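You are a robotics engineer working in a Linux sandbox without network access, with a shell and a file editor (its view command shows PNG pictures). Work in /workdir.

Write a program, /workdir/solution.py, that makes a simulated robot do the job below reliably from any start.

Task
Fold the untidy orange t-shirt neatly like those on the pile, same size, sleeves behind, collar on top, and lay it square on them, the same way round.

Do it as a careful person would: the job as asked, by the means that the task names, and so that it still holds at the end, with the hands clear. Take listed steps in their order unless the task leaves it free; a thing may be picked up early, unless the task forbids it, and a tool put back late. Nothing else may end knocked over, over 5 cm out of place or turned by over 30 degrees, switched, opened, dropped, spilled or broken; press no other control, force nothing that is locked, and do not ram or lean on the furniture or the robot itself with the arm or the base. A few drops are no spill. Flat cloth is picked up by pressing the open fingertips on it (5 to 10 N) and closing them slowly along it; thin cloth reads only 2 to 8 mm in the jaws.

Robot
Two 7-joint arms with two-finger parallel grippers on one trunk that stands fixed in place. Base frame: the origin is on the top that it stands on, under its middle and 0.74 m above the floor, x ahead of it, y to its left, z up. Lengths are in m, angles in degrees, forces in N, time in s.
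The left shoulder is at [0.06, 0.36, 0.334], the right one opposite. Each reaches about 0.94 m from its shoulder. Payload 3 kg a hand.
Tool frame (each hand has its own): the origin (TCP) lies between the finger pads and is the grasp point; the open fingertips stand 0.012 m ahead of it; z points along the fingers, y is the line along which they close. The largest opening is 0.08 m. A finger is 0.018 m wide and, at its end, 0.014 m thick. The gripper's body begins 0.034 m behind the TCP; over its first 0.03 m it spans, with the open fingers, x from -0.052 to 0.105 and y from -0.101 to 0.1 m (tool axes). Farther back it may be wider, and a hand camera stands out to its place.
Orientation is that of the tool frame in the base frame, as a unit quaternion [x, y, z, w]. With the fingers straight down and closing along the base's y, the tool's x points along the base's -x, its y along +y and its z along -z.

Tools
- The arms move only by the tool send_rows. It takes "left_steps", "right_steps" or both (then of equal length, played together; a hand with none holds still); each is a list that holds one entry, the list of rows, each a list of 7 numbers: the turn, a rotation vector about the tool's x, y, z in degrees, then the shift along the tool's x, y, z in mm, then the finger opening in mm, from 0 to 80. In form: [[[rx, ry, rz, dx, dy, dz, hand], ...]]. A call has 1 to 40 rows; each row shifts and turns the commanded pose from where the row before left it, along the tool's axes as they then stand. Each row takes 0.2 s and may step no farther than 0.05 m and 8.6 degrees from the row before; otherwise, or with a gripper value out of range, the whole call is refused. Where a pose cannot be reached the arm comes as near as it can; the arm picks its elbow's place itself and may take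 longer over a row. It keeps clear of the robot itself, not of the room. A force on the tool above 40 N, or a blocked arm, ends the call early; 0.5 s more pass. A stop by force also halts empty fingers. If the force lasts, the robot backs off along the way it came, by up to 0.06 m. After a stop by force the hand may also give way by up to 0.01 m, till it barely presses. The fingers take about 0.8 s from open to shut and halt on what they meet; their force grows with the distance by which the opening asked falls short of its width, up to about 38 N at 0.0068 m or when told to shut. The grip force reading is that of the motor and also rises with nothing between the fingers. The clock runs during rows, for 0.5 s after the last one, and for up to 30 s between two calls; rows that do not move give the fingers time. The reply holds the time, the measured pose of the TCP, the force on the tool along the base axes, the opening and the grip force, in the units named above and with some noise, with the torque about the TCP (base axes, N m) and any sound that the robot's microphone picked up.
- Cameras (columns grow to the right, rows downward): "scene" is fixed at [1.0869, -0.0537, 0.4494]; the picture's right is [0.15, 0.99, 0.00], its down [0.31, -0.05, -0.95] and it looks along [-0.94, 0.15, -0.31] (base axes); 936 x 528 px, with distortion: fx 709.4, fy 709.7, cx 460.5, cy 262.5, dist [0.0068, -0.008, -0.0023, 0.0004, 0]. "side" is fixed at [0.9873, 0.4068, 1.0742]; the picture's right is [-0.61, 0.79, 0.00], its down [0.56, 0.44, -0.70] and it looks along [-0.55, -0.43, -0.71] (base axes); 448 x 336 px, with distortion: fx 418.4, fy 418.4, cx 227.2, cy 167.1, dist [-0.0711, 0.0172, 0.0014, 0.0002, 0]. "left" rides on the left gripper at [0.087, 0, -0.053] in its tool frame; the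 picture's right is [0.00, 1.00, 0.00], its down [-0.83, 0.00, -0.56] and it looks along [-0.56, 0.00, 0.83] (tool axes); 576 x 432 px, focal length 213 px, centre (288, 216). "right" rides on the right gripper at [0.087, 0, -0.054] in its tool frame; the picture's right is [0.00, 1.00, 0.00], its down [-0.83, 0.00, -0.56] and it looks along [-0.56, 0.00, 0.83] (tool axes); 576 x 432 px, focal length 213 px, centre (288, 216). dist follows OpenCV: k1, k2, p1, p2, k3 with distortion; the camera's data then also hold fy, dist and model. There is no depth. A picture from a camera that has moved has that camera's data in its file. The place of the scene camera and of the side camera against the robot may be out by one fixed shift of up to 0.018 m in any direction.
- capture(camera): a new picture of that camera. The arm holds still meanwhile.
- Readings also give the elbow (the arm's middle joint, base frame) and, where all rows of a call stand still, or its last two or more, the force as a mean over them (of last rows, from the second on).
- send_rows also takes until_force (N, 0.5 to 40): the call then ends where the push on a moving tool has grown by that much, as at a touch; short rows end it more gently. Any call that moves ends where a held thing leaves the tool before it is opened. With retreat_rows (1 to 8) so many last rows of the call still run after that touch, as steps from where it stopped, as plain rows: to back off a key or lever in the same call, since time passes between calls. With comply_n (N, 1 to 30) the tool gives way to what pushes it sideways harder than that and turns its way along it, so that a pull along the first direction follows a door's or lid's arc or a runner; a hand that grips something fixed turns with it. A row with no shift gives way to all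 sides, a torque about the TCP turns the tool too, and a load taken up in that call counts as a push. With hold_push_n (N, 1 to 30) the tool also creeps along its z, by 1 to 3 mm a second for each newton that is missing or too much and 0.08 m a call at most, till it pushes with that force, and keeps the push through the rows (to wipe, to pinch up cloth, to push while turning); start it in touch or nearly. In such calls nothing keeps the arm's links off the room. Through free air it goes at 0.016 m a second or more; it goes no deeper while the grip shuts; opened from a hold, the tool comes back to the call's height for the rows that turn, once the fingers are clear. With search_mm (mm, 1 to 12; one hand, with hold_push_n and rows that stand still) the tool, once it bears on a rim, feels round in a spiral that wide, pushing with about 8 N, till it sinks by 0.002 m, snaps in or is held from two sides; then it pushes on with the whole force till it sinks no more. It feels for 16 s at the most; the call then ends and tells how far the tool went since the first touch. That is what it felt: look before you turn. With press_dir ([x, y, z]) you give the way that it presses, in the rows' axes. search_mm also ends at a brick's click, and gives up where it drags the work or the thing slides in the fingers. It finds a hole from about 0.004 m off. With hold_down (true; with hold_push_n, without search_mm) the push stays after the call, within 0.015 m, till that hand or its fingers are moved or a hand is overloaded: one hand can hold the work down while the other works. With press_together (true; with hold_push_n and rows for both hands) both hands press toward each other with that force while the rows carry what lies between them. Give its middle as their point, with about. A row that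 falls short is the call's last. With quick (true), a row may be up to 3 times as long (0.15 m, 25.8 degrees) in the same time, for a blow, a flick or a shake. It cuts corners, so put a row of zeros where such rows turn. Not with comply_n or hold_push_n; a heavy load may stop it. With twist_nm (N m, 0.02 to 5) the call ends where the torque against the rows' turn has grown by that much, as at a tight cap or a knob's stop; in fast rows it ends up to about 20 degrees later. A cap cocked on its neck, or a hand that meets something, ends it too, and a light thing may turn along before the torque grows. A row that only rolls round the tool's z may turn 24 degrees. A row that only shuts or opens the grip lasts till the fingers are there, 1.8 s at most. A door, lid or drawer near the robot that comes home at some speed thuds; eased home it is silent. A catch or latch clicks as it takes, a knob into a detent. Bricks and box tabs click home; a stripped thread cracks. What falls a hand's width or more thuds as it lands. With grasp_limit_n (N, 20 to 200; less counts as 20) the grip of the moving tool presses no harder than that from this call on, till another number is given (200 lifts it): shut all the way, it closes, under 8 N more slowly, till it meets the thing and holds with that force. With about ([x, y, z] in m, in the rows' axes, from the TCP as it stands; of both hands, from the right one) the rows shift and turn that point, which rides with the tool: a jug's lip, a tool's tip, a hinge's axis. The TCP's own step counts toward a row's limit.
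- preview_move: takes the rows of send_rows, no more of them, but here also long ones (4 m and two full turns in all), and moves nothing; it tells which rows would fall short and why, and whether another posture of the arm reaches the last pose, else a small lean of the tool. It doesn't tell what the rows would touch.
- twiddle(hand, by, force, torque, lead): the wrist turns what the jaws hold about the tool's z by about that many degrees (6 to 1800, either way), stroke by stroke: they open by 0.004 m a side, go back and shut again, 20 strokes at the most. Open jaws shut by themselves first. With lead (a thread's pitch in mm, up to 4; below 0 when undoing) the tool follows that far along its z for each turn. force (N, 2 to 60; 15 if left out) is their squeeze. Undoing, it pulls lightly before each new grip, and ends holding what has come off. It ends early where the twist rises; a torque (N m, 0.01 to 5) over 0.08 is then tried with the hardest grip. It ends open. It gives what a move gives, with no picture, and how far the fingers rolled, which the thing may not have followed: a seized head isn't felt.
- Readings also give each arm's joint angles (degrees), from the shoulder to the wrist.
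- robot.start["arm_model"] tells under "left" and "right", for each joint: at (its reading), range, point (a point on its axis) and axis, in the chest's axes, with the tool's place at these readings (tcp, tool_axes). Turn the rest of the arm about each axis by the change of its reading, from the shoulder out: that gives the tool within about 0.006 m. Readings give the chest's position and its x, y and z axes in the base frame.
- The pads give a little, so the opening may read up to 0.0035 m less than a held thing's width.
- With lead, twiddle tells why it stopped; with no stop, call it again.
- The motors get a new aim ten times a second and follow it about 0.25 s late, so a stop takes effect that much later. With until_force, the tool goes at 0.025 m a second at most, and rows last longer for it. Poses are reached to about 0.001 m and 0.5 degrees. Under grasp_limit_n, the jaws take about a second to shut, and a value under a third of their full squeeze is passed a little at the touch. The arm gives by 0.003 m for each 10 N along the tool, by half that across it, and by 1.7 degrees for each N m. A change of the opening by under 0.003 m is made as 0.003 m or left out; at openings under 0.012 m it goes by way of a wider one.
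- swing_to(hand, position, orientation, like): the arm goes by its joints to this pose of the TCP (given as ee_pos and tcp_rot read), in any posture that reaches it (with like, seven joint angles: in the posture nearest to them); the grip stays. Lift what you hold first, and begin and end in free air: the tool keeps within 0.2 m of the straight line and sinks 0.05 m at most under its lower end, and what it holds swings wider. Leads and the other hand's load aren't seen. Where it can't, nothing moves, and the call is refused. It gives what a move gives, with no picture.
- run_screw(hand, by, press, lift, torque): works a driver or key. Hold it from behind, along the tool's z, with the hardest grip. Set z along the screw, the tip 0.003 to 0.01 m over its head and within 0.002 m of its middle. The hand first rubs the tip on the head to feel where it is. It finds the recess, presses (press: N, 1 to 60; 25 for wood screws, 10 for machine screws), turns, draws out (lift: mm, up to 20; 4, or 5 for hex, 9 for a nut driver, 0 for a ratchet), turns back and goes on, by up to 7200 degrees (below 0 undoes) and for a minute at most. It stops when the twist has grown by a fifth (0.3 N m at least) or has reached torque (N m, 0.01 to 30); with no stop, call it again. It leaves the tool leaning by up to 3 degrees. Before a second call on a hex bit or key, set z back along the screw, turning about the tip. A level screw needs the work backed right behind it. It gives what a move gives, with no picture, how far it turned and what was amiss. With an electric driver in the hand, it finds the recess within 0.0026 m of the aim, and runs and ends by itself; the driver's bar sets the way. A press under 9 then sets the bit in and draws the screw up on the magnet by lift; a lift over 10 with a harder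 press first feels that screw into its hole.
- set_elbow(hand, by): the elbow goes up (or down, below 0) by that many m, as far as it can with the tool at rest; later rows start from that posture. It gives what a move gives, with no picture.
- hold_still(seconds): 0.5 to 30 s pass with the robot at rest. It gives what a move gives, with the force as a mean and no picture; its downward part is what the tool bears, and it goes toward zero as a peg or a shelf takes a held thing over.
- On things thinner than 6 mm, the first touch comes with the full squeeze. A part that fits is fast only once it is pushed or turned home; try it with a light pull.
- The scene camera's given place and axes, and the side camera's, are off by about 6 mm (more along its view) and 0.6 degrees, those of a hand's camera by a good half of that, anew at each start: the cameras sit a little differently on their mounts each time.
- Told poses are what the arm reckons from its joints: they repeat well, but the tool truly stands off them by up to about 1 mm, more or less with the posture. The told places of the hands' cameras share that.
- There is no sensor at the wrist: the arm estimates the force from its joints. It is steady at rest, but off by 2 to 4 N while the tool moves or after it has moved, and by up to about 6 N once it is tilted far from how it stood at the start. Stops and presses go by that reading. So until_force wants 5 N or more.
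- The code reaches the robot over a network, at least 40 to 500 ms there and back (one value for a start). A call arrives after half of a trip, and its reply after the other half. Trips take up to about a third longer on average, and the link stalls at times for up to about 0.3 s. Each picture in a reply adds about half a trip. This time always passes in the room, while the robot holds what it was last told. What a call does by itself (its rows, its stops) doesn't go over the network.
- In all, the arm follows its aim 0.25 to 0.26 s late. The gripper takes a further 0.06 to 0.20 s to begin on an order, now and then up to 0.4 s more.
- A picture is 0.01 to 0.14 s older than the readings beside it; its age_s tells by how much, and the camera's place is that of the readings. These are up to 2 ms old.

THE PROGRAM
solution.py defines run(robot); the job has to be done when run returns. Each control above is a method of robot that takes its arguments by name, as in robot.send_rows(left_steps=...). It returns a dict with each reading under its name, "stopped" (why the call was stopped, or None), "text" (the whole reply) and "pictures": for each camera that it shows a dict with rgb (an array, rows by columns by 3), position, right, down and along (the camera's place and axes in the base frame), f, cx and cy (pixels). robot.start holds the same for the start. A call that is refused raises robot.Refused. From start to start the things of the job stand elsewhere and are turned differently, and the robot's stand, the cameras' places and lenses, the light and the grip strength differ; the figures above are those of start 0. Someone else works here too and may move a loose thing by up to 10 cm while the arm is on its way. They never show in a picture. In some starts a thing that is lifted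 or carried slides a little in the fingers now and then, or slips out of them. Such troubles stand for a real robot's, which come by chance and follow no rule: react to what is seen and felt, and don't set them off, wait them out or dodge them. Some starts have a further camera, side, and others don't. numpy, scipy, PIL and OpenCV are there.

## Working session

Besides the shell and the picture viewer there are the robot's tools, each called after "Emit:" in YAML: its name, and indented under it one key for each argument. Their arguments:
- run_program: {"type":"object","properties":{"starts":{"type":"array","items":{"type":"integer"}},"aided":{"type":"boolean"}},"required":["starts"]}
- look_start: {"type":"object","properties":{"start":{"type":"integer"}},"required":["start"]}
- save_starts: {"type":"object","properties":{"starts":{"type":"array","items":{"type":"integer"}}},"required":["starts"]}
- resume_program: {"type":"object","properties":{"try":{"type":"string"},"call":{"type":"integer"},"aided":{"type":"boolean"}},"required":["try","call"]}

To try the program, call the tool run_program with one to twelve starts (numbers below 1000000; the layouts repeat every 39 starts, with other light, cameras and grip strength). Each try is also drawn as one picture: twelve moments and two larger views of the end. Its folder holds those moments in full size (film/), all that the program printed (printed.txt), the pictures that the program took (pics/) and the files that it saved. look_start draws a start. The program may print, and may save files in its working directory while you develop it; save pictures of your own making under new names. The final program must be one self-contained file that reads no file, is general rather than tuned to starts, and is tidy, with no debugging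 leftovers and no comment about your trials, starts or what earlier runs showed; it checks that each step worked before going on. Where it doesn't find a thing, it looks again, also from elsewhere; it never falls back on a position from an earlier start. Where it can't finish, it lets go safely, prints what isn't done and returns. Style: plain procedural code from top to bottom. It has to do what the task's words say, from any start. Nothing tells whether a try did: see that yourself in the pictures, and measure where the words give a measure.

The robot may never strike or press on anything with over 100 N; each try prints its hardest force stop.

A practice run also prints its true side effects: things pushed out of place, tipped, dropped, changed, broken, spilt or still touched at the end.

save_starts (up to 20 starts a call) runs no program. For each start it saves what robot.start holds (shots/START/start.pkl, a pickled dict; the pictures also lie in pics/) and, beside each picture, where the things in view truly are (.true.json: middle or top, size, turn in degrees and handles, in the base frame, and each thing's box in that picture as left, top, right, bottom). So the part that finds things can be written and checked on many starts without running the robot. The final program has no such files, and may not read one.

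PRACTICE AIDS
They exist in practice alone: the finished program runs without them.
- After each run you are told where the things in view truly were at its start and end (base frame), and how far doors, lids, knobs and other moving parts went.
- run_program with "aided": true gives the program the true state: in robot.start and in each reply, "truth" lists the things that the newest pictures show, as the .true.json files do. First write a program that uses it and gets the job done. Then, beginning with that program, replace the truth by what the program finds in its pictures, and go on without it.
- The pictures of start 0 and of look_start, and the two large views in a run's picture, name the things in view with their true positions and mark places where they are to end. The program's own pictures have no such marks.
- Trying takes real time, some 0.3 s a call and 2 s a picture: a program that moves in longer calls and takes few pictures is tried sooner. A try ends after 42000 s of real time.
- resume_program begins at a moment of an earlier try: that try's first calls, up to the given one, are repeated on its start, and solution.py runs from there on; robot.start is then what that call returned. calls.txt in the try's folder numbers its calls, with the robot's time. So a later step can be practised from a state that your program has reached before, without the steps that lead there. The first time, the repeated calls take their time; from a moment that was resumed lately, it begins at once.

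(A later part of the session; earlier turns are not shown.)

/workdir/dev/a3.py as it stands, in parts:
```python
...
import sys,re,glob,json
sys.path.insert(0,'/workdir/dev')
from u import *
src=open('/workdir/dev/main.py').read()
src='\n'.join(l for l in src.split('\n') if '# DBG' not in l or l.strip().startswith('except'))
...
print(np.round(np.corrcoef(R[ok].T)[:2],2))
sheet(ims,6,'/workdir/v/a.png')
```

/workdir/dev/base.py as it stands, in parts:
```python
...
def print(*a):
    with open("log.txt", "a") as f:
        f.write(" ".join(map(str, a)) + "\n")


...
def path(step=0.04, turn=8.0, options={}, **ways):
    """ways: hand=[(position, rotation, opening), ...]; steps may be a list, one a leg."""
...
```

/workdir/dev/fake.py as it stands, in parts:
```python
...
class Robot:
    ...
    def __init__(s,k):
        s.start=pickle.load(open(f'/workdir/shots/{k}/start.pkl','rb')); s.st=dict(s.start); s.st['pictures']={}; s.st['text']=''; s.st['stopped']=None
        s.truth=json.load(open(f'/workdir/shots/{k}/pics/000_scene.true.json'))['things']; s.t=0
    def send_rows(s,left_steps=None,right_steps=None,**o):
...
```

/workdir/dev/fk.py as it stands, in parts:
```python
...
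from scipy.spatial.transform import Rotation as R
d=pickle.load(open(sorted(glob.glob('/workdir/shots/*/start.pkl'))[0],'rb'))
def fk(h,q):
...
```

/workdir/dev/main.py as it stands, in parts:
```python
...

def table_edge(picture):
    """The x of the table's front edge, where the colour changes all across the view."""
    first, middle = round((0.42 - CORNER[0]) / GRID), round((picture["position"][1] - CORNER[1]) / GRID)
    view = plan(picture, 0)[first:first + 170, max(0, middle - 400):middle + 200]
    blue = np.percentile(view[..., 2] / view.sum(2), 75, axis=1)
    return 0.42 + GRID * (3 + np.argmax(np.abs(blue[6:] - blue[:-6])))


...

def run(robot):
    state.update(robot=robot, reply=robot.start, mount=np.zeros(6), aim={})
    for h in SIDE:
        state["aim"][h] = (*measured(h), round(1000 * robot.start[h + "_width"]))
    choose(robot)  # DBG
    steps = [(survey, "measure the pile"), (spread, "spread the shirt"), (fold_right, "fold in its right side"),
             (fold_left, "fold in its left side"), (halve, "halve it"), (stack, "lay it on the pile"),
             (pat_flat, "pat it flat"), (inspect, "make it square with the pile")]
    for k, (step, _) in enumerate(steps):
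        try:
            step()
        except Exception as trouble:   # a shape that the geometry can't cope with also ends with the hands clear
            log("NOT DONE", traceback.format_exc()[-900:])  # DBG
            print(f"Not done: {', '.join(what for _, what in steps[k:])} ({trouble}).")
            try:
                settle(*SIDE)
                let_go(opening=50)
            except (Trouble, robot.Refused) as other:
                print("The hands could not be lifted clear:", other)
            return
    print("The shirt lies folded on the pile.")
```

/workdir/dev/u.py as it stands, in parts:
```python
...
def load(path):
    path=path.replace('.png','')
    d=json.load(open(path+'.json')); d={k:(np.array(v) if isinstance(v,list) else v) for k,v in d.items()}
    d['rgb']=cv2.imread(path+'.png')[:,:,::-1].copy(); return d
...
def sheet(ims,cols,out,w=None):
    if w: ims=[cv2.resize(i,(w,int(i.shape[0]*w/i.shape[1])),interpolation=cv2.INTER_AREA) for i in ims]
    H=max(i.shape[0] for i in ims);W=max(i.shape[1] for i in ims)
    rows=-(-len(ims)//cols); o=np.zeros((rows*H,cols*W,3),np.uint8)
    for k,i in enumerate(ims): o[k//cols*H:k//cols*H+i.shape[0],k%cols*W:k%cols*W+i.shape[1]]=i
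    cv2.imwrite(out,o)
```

Emit:
save_starts:
  starts: [520,521,522,523,524,525,526,527,528,529,530,531,532,533,534,535,536,537,538,539]

```text
shots/520: start.pkl, pics/000_scene.true.json, pics/000_right.true.json, pics/000_left.true.json, pics/000_side.true.json
shots/521: start.pkl, pics/000_scene.true.json, pics/000_right.true.json, pics/000_left.true.json, pics/000_side.true.json
shots/522: start.pkl, pics/000_scene.true.json, pics/000_right.true.json, pics/000_left.true.json, pics/000_side.true.json
shots/523: start.pkl, pics/000_scene.true.json, pics/000_right.true.json, pics/000_left.true.json, pics/000_side.true.json
shots/524: start.pkl, pics/000_scene.true.json, pics/000_right.true.json, pics/000_left.true.json, pics/000_side.true.json
shots/525: start.pkl, pics/000_scene.true.json, pics/000_right.true.json, pics/000_left.true.json, pics/000_side.true.json
shots/526: start.pkl, pics/000_scene.true.json, pics/000_right.true.json, pics/000_left.true.json, pics/000_side.true.json
shots/527: start.pkl, pics/000_scene.true.json, pics/000_right.true.json, pics/000_left.true.json, pics/000_side.true.json
shots/528: start.pkl, pics/000_scene.true.json, pics/000_right.true.json, pics/000_left.true.json, pics/000_side.true.json
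shots/529: start.pkl, pics/000_scene.true.json, pics/000_right.true.json, pics/000_left.true.json, pics/000_side.true.json
shots/530: start.pkl, pics/000_scene.true.json, pics/000_right.true.json, pics/000_left.true.json, pics/000_side.true.json
shots/531: start.pkl, pics/000_scene.true.json, pics/000_right.true.json, pics/000_left.true.json, pics/000_side.true.json
shots/532: start.pkl, pics/000_scene.true.json, pics/000_right.true.json, pics/000_left.true.json, pics/000_side.true.json
shots/533: start.pkl, pics/000_scene.true.json, pics/000_right.true.json, pics/000_left.true.json, pics/000_side.true.json
shots/534: start.pkl, pics/000_scene.true.json, pics/000_right.true.json, pics/000_left.true.json, pics/000_side.true.json
shots/535: start.pkl, pics/000_scene.true.json, pics/000_right.true.json, pics/000_left.true.json, pics/000_side.true.json
shots/536: start.pkl, pics/000_scene.true.json, pics/000_right.true.json, pics/000_left.true.json, pics/000_side.true.json
shots/537: start.pkl, pics/000_scene.true.json, pics/000_right.true.json, pics/000_left.true.json, pics/000_side.true.json
shots/538: start.pkl, pics/000_scene.true.json, pics/000_right.true.json, pics/000_left.true.json, pics/000_side.true.json
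shots/539: start.pkl, pics/000_scene.true.json, pics/000_right.true.json, pics/000_left.true.json, pics/000_side.true.json
```

Emit:
save_starts:
  starts: [540,541,542,543,544,545,546,547,548,549,550,551,552,553,554,555,556,557,558,559]

```text
shots/540: start.pkl, pics/000_scene.true.json, pics/000_right.true.json, pics/000_left.true.json, pics/000_side.true.json
shots/541: start.pkl, pics/000_scene.true.json, pics/000_right.true.json, pics/000_left.true.json, pics/000_side.true.json
shots/542: start.pkl, pics/000_scene.true.json, pics/000_right.true.json, pics/000_left.true.json, pics/000_side.true.json
shots/543: start.pkl, pics/000_scene.true.json, pics/000_right.true.json, pics/000_left.true.json, pics/000_side.true.json
shots/544: start.pkl, pics/000_scene.true.json, pics/000_right.true.json, pics/000_left.true.json, pics/000_side.true.json
shots/545: start.pkl, pics/000_scene.true.json, pics/000_right.true.json, pics/000_left.true.json, pics/000_side.true.json
shots/546: start.pkl, pics/000_scene.true.json, pics/000_right.true.json, pics/000_left.true.json, pics/000_side.true.json
shots/547: start.pkl, pics/000_scene.true.json, pics/000_right.true.json, pics/000_left.true.json, pics/000_side.true.json
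shots/548: start.pkl, pics/000_scene.true.json, pics/000_right.true.json, pics/000_left.true.json, pics/000_side.true.json
shots/549: start.pkl, pics/000_scene.true.json, pics/000_right.true.json, pics/000_left.true.json, pics/000_side.true.json
shots/550: start.pkl, pics/000_scene.true.json, pics/000_right.true.json, pics/000_left.true.json, pics/000_side.true.json
shots/551: start.pkl, pics/000_scene.true.json, pics/000_right.true.json, pics/000_left.true.json, pics/000_side.true.json
shots/552: start.pkl, pics/000_scene.true.json, pics/000_right.true.json, pics/000_left.true.json, pics/000_side.true.json
shots/553: start.pkl, pics/000_scene.true.json, pics/000_right.true.json, pics/000_left.true.json, pics/000_side.true.json
shots/554: start.pkl, pics/000_scene.true.json, pics/000_right.true.json, pics/000_left.true.json, pics/000_side.true.json
shots/555: start.pkl, pics/000_scene.true.json, pics/000_right.true.json, pics/000_left.true.json, pics/000_side.true.json
shots/556: start.pkl, pics/000_scene.true.json, pics/000_right.true.json, pics/000_left.true.json, pics/000_side.true.json
shots/557: start.pkl, pics/000_scene.true.json, pics/000_right.true.json, pics/000_left.true.json, pics/000_side.true.json
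shots/558: start.pkl, pics/000_scene.true.json, pics/000_right.true.json, pics/000_left.true.json, pics/000_side.true.json
shots/559: start.pkl, pics/000_scene.true.json, pics/000_right.true.json, pics/000_left.true.json, pics/000_side.true.json
```

```bash
cd /workdir; cat > dev/a4.py <<'EOF'
# colour margins in the left camera's start pictures
import sys,re,glob,json
sys.path.insert(0,'/workdir/dev')
from u import *
src=open('/workdir/dev/main.py').read()
src='\n'.join(l for l in src.split('\n') if '# DBG' not in l)
M={}; exec(src[:src.index('def run(robot)')],M); M['state']['mount']=np.zeros(6)
rows=[];ims=[]
for d in sorted(glob.glob('/workdir/shots/*'),key=lambda s:int(s.split('/')[-1])):
    k=int(d.split('/')[-1]); p=load(d+'/pics/000_left.png')
    T=json.load(open(d+'/pics/000_scene.true.json')); T=T['things'] if isinstance(T,dict) else T
    T2=json.load(open(d+'/pics/000_left.true.json')); T=T+(T2['things'] if isinstance(T2,dict) else T2)
    pile=[t for t in T if t['name'].startswith('folded')]
    x,y=max(pile,key=lambda t:t['centre'][2])['centre'][:2]
    v=M['plan'](p,0.056)
    def px(a,b,r=8):
        i,j=np.round((np.array([a,b])-M['CORNER'])/0.001).astype(int); c=np.median(v[i-r:i+r,j-r:j+r].reshape(-1,3),0); return [c[0],c[1]/c[0],c[2]/c[0]]
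    cl,pr,tb=px(x+0.04,y-0.068),px(x+0.055,y+0.012,4),px(0.45,y-0.14)
    e=M['table_edge'](p)
    rows.append([k,*cl,*pr,*tb,e,x,y]); 
    if k>=500:
        im=cv2.resize(p['rgb'][:,:,::-1],(180,135),interpolation=cv2.INTER_AREA); cv2.putText(im,str(k),(3,12),0,0.4,(0,255,0),1); ims.append(im)
R=np.array(rows); np.set_printoptions(precision=3,suppress=True,linewidth=200)
for name,S in (('old',R[R[:,0]<500]),('new',R[R[:,0]>=500])):
    print(name,len(S),'cloth r,g/r,b/r | print | table | edge'); print(S.min(0)); print(np.median(S,0)); print(S.max(0))
print(sorted(set(map(tuple,np.round(R[:,-3:],2).tolist()))))
print('print-cloth',np.sort(R[:,5]-R[:,2])[:8])
sheet(ims,10,'/workdir/v/a.png')
EOF
python3 dev/a4.py
```

```text
Traceback (most recent call last):
  File "/workdir/dev/a4.py", line 14, in <module>
    x,y=max(pile,key=lambda t:t['centre'][2])['centre'][:2]
        ~~~^^^^^^^^^^^^^^^^^^^^^^^^^^^^^^^^^^
ValueError: max() iterable argument is empty
```

View /workdir/v/a.png

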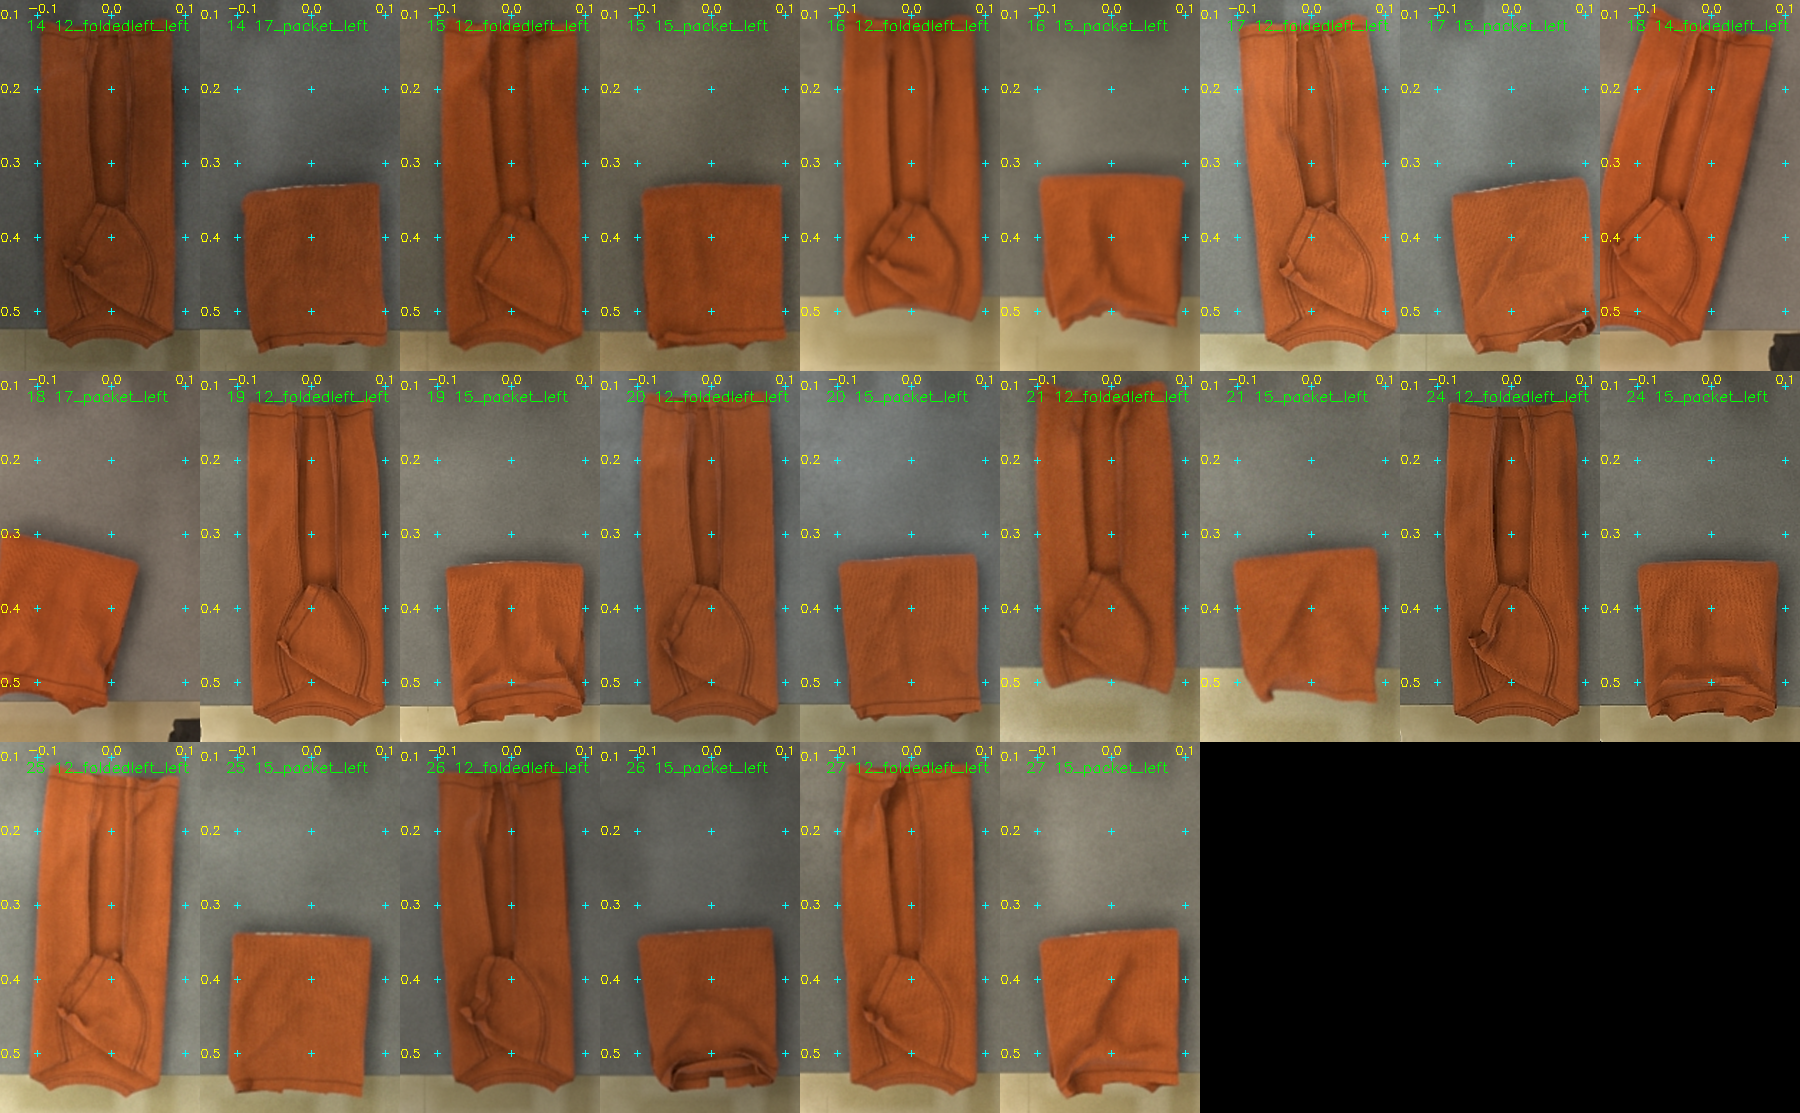

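```bash
cd /workdir; cat > dev/a4.py <<'EOF'
# colour margins in start pictures
import sys,re,glob,json
sys.path.insert(0,'/workdir/dev')
from u import *
rows=[];ims=[];piles=set()
for d in sorted(glob.glob('/workdir/shots/*'),key=lambda s:int(s.split('/')[-1])):
    k=int(d.split('/')[-1])
    for cam in ('left','right','scene','side'):
        f=d+f'/pics/000_{cam}.png'
        if not os.path.exists(f): continue
        v=cv2.GaussianBlur(cv2.imread(f)[:,:,::-1].astype(np.float32),(0,0),0.8)+2
        T=json.load(open(f.replace('.png','.true.json'))); T=T['things'] if isinstance(T,dict) else T
        for t in T:
            if t['name'].startswith('folded') and t['centre'][2]>0.045: piles.add(tuple(np.round(t['centre'],3)))
        if k>=500 and cam=='left':
            im=cv2.resize(cv2.imread(f),(180,135),interpolation=cv2.INTER_AREA); cv2.putText(im,str(k),(3,12),0,0.4,(0,255,0),1); ims.append(im)
        m=np.zeros(v.shape[:2],bool)
        for t in T:
            if 'orange' in t['name'] and 'box' in t:
                l,tp,r,b=map(int,t['box']); m[max(0,tp):b,max(0,l):r]=True
        r,g,b=cv2.split(v)
        c=cv2.erode((m&(g<0.68*r)&(b<0.5*r)).astype(np.uint8),np.ones((5,5)))>0
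        if c.sum()<300: continue
        rows.append([k,cam in('left','right'),np.median(r[c]),np.percentile(r[c],90),np.median((g/r)[c]),np.percentile((g/r)[c],90),np.median((b/r)[c])])
R=np.array(rows); np.set_printoptions(precision=3,suppress=True,linewidth=200)
for name,S in (('old',R[R[:,0]<500]),('new',R[R[:,0]>=500])):
    for hand in (1,0):
        Q=S[S[:,1]==hand][:,2:]; print(name,'hand' if hand else 'fixed',len(Q),'r r90 g/r g/r90 b/r',Q.min(0),np.median(Q,0),Q.max(0))
print(sorted(piles))
sheet(ims,10,'/workdir/v/a.png')
EOF
python3 dev/a4.py
```

```text
old hand 51 r r90 g/r g/r90 b/r [114.802 122.207   0.457   0.495   0.179] [150.008 162.529   0.499   0.525   0.237] [226.922 241.806   0.533   0.578   0.27 ]
old fixed 80 r r90 g/r g/r90 b/r [119.32  127.801   0.475   0.49    0.213] [148.528 163.936   0.534   0.557   0.307] [195.013 229.282   0.595   0.623   0.408]
new hand 80 r r90 g/r g/r90 b/r [ 98.315 113.125   0.465   0.484   0.186] [146.589 156.952   0.499   0.528   0.234] [224.211 243.358   0.541   0.636   0.296]
new fixed 120 r r90 g/r g/r90 b/r [88.898 95.204  0.468  0.48   0.214] [146.129 159.562   0.531   0.555   0.303] [197.941 206.902   0.602   0.637   0.409]
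[(np.float64(0.273), np.float64(0.482), np.float64(0.052)), (np.float64(0.323), np.float64(0.332), np.float64(0.052)), (np.float64(0.323), np.float64(0.382), np.float64(0.052)), (np.float64(0.323), np.float64(0.432), np.float64(0.052))]
```

```bash
cd /workdir; wc -l dev/main.py; cat dev/build.sh; sed -n 1,330p dev/main.py
```

```text
759 dev/main.py
#!/bin/bash
# build.sh [AIR]: debug build
cd /workdir; cat dev/main.py dev/dbg.py dev/dbg2.py dev/var.py > solution.py
[ -n "$1" ] && sed -i "s/^AIR = 0.0/AIR = $1/" solution.py
python3 -m py_compile solution.py
"""Folds the untidy orange t-shirt like those on the pile and lays it on them.

The shirt is hung by its hem and drawn face down over the table's edge, its sleeves are stroked out,
both sides are folded in, the hem is folded to the collar, and the packet is turned over onto the pile.
Places on the shirt are given as s, from the hem toward the collar, and t, to the left of its middle.
"""
import cv2
import numpy as np
from scipy.optimize import least_squares
from scipy.spatial.transform import Rotation as Rot

SIDE = {"left": 1, "right": -1}
OTHER = {"left": "right", "right": "left"}
ROOM = 0.229                      # least distance from shoulder to wrist that the elbow allows with ease
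CAMERA = [0.087, 0, -0.053]       # a hand's camera in its tool frame
CORNER = np.array([0.0, -0.48])   # corner of the plan views
GRID = 0.001                      # their pixel
BODY, LENGTH, SPAN = 0.32, 0.44, 0.25   # the flat shirt's width, length and reach of a sleeve from its middle
GRIP = 0.068                      # the folded shirt is held this far to each side of its middle
HELD = 0.0012                     # jaws that read less than this are empty
state = {}


class Trouble(Exception):
    """A step did not go as planned."""


# ---------------------------------------------------------------- geometry

def unit(v):
    return np.array(v, float) / np.linalg.norm(v)


def heading(v):
    return np.degrees(np.arctan2(v[1], v[0]))


def way_at(degrees):
    return np.array([np.cos(np.radians(degrees)), np.sin(np.radians(degrees))])


def leftward(v):
    return np.array([-v[1], v[0]])


def at(frame, s, t):
    return frame[0] + s * frame[1] + t * leftward(frame[1])


def local(frame, points):
    return (points - frame[0]) @ frame[1], (points - frame[0]) @ leftward(frame[1])


def line(points, toward):
    """The straight line through the points, as a frame that points this way."""
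    fit = cv2.fitLine(points.astype(np.float32), cv2.DIST_HUBER, 0.001, 1e-5, 1e-5).ravel().astype(float)
    return fit[2:], fit[:2] * np.sign(fit[:2] @ toward)


def area(outline):
    return cv2.contourArea((1000 * outline).astype(np.float32)) / 1e6


def centre(outline):
    m = cv2.moments((1000 * outline).astype(np.float32))
    return np.array([m["m10"], m["m01"]]) / m["m00"] / 1000


def hull(outline):
    corners = cv2.convexHull(outline.astype(np.float32))[:, 0].astype(float)
    return np.vstack([np.linspace(a, b, 1 + int(np.linalg.norm(b - a) / GRID), endpoint=False)
                      for a, b in zip(corners, np.roll(corners, -1, axis=0))])


def oblong(outline, toward, straight):
    """Frame in the middle of an outline's near end, and its width; its sides run straight for that long."""
    fits = []
    for a in heading(toward) + np.arange(-30, 30, 0.25):
        frame = np.zeros(2), way_at(a)
        s, t = local(frame, outline)
        band = t[(s > s.min() + 0.03) & (s < s.min() + straight)]
        sides = band[band < band.mean()], band[band > band.mean()]
        low, high = map(np.median, sides)
        end = s[(s < s.min() + 0.06) & (np.abs(t - (low + high) / 2) < 0.4 * (high - low))]
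        if len(end):
            fits.append((sum(np.abs(v - np.median(v)).mean() for v in sides),
                         (at(frame, np.median(end), (low + high) / 2), frame[1]), high - low))
    if not fits:
        raise Trouble("the shirt has no straight sides")
    return min(fits, key=lambda fit: fit[0])[1:]


# ---------------------------------------------------------------- moving

def down(yaw=0.0, pitch=0.0, dx=0.0, dy=0.0):
    """Fingers down at this yaw, pitched about the closing line, the wrist leant toward +x and +y."""
    return (Rot.from_rotvec([-dy, dx, 0], degrees=True) * Rot.from_euler("z", yaw, degrees=True)
            * Rot.from_quat([0, 1, 0, 0]) * Rot.from_euler("y", pitch, degrees=True))


def shoulder(hand):
    return np.array([0.06, 0.36 * SIDE[hand], 0.334])


def room(hand, p, r):
    """Distance from shoulder to wrist."""
    v = shoulder(hand) - p
    along = v @ r.apply([0, 0, 1])
    return np.hypot(np.sqrt(v @ v - along ** 2) - 0.088, along + 0.207)


def eased(hand, p, r):
    """The orientation, leant away from the shoulder as far as the elbow needs."""
    away = unit((p - shoulder(hand))[:2])
    for lean in np.arange(0, 50, 0.5):
        leant = Rot.from_rotvec([-lean * away[1], lean * away[0], 0], degrees=True) * r
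        if room(hand, p, leant) >= ROOM - 0.008:
            break
    return leant


def tips(xy, height, r, opening):
    """The pose in which the lowest corner of the fingertips stands at this height."""
    y = opening / 2000 + 0.014
    drop = -r.apply([[a, b, 0.012] for a in (-0.009, 0.009) for b in (-y, y)])[:, 2].min()
    height += AIR  # DBG
    return np.array([*xy, height + drop]), r, opening


def raised(pose, by):
    return pose[0] + [0, 0, by], pose[1], pose[2]


def measured(hand):
    return np.array(state["reply"][hand + "_ee_pos"], float), Rot.from_quat(state["reply"][hand + "_tcp_rot"])


def settle(*hands):
    """Takes the measured pose as the one that the next rows start from."""
    for h in hands:
        state["aim"][h] = (*measured(h), state["aim"][h][2])


def between(poses, goals, step, turn):
    """Evenly spaced poses, for all hands together, from poses up to goals."""
    turns = {h: (poses[h][1].inv() * g[1]).as_rotvec() for h, g in goals.items()}
    n = max(max(np.linalg.norm(g[0] - poses[h][0]) / step, np.degrees(np.linalg.norm(turns[h])) / turn)
            for h, g in goals.items())
    n = max(1, int(np.ceil(n - 1e-6)))
    return [{h: (poses[h][0] + k / n * (g[0] - poses[h][0]), poses[h][1] * Rot.from_rotvec(k / n * turns[h]), g[2])
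             for h, g in goals.items()} for k in range(1, n + 1)]


def calls(step, ways):
    """The rows that take the hands through waypoints (place, orientation, opening); None keeps a value."""
    last = {h: state["aim"][h] for h in ways}
    poses = [last]
    for k in range(len(next(iter(ways.values())))):
        goals = {}
        for h, way in ways.items():
            p, r, opening = [old if new is None else new for old, new in zip(last[h], way[k])]
            goals[h] = np.array(p, float), r, opening
        for row in between(last, goals, step[k] if isinstance(step, list) else step, 8.0):
            poses += between(poses[-1], {h: (p, eased(h, p, r), w) for h, (p, r, w) in row.items()}, 0.0495, 8.5)
        last = goals
    for first in range(0, len(poses) - 1, 40):
        part = poses[first:first + 41]
        yield part[-1], {h + "_steps": [[[*map(float, (a[h][1].inv() * b[h][1]).as_rotvec(degrees=True)),
                                          *map(float, 1000 * a[h][1].inv().apply(b[h][0] - a[h][0])), float(b[h][2])]
                                         for a, b in zip(part, part[1:])]] for h in ways}


def go(step=0.048, **ways):
    """Moves the named hands through their waypoints, by so many m a row."""
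    for end, steps in calls(step, ways):
        reply = state["reply"] = state["robot"].send_rows(**steps)
        state["aim"].update(end)
        if reply["stopped"] or "out of reach" in reply["text"]:
            show("STOP")  # DBG
            settle(*ways)
            raise Trouble(reply["stopped"] or "a pose is out of reach")


def ready(**poses):
    """Swings the hands, one after the other, to these poses in free air, with the forearms turned outward."""
    for h, (p, r, opening) in poses.items():
        r = eased(h, np.array(p), r)
        swing = -SIDE[h] * heading(p - shoulder(h))
        roll = (SIDE[h] * (heading(r.apply([0, 1, 0])) - 90) + 270) % 360 - 270
        try:
            state["reply"] = state["robot"].swing_to(hand=h, position=[*map(float, p)], orientation=r.as_quat().tolist(),
                                                     like=[float(swing - 10), 5, 5, 165, -30, 0, float(swing + 25 + roll)])
            settle(h)
            show("ready", [h])  # DBG
        except state["robot"].Refused as refusal:
            print("Going there by rows:", refusal)
            go(**{h: [(p, r, opening)]})


def reachable(**ways):
    text = state["robot"].preview_move(**next(calls(0.048, ways))[1])["text"]
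    if "fall short" in text: log("preview", text[:260])  # DBG
    return "fall short" not in text


def holding(least=HELD):
    if AIR: return True  # DBG
    return all(state["reply"][h + "_width"] >= least for h in SIDE)


# ---------------------------------------------------------------- seeing

def capture():
    return snap("left", state.get("tag", ""))  # DBG
    return state["robot"].capture(camera="left")["pictures"]["left"]


def look(x, y, yaw=0.0, lean=0.0):
    """A picture from the left hand's camera, held high over this place, with the right hand out of its way."""
    r = down(yaw, 34, lean)
    poses = {"right": (np.array([0.45, -0.40, 0.28]), down(0, 20), 80), "left": ([x, y, 0.42] - r.apply(CAMERA), r, 80)}
    ways = {h: [pose] for h, pose in poses.items()}
    if not reachable(**ways):
        ready(**poses)
    go(**ways)
    return capture()


def lens(picture, mount):
    """Place and axes of the camera, with the error of its mount taken out."""
    axes = np.array([picture["right"], picture["down"], picture["along"]])
    return picture["position"] + mount[:3] @ axes, Rot.from_rotvec(mount[3:]).as_matrix() @ axes


def plan(picture, z):
    """The level plane at this height as seen straight from above; rows run along x and columns along y."""
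    place, axes = lens(picture, state["mount"])
    x, y = np.meshgrid(CORNER[0] + GRID * np.arange(660), CORNER[1] + GRID * np.arange(1200), indexing="ij")
    rays = (np.stack([x, y, np.full_like(x, z)], -1) - place) @ axes.T
    pixels = picture["f"] * rays[..., :2] / np.maximum(rays[..., 2:], 1e-3) + [picture["cx"] - 0.5, picture["cy"] - 0.5]
    view = cv2.remap(np.asarray(picture["rgb"]), pixels.astype(np.float32), None, cv2.INTER_LINEAR)
    return cv2.GaussianBlur(view.astype(np.float32), (0, 0), 1.2) + 2


def orange(view):
    r, g, b = cv2.split(view)
    rough = (g < 0.66 * r) & (b < 0.55 * r)
    core = cv2.erode(rough.astype(np.float32), np.ones((9, 9)))
    level = cv2.blur((r - g) * core, (61, 61)) / (cv2.blur(core, (61, 61)) + 1e-4)
    mask = (rough & (r - g > 0.55 * level)).astype(np.uint8)
    return cv2.morphologyEx(mask, cv2.MORPH_CLOSE, cv2.getStructuringElement(cv2.MORPH_ELLIPSE, (9, 9)))


def outlines(mask, least):
    """The outlines of a mask's patches over that area, largest first, in the base frame."""
    found = cv2.findContours(mask.astype(np.uint8), cv2.RETR_EXTERNAL, cv2.CHAIN_APPROX_NONE)[0]
    return sorted((c[:, 0, ::-1] * GRID + CORNER for c in found if cv2.contourArea(c) * GRID ** 2 > least),
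                  key=area, reverse=True)


def filled(outline, view):
    points = np.round((outline - CORNER)[:, ::-1] / GRID).astype(np.int32)
    return cv2.fillPoly(np.zeros(view.shape[:2], np.uint8), [points], 1)


def badge(view, outline, least):
    """The middle of the pale print on the chest, if that much of it shows inside the outline."""
    inside = cv2.erode(filled(outline, view), np.ones((7, 7))) > 0
    pale = view[..., 1] / view[..., 0]
    found = outlines(inside & (pale > np.median(pale[inside]) + 0.15), least)
    return centre(found[0]) if found else None


def pile_in(picture, z):
    """The outline of a shirt that lies folded and face up, and the middle of its print."""
    view = plan(picture, z)
    for outline in outlines(orange(view), 0.02):
        mark = badge(view, outline, 0.0025)
        if mark is not None:
            return outline, mark
    return None


def over_pile(z, *first):
    """Looks for the pile from one place after the other."""
    for x, y in (*first, (0.40, 0.42), (0.42, 0.55), (0.40, 0.22), (0.40, 0.0)):
        picture = look(x, y)
        if pile_in(picture, z):
            return picture
    raise Trouble("the pile is not in sight")


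def measure_pile(picture, z):
    """The pile's frame, in the middle of its folded edge and pointing to the collar, and its measures."""
    outline, mark = pile_in(picture, z - 0.004)
    frame, width = oblong(hull(outline), centre(outline) - mark, 0.17)
    length = local(frame, outline)[0].max()
    log("pile", frame[0], heading(frame[1]), "w", width, "l", length, "z", z, "mark", np.array(local(frame, mark)))  # DBG
    return {"frame": frame, "width": width, "length": length, "top": z, "mark": mark, "middle": at(frame, length / 2, 0)}


def table_edge(picture):
    """The x of the table's front edge, where the colour changes all across the view."""
    first, middle = round((0.42 - CORNER[0]) / GRID), round((picture["position"][1] - CORNER[1]) / GRID)
    view = plan(picture, 0)[first:first + 170, max(0, middle - 400):middle + 200]
    blue = np.percentile(view[..., 2] / view.sum(2), 75, axis=1)
    return 0.42 + GRID * (3 + np.argmax(np.abs(blue[6:] - blue[:-6])))


def see_shirt(z, x=0.40):
    """The outline of the shirt on the table, and whether a good part of its print shows."""
    for dx, dy in ((0, 0), (0.04, -0.05), (0, 0.12)):
        view = plan(look(x + dx, state["lane"] + dy), z)
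        found = [c for c in outlines(orange(view), 0.025) if np.linalg.norm(centre(c) - state["pile"]["middle"]) > 0.17]
        if found:
            outline = min(found, key=lambda c: np.linalg.norm(centre(c) - [0.3, state["lane"]]))
            state["seen"] = outline, z
            if AIR: return air_outline(outline)  # DBG
            return outline, badge(view, outline, 0.0006) is not None
    raise Trouble("the shirt is not in sight")


def still_there(xy):
    """Whether the cloth round this place lies as it did at the last look."""
    outline, z = state["seen"]
    view = plan(capture(), z)
    turn = np.linspace(0, 2 * np.pi, 40)
    near = filled(xy + 0.05 * np.c_[np.cos(turn), np.sin(turn)], view)
    was, now = filled(outline, view) & near, orange(view) & near
    log("overlap", float((was & now).sum() / max(1, (was | now).sum())))  # DBG
```

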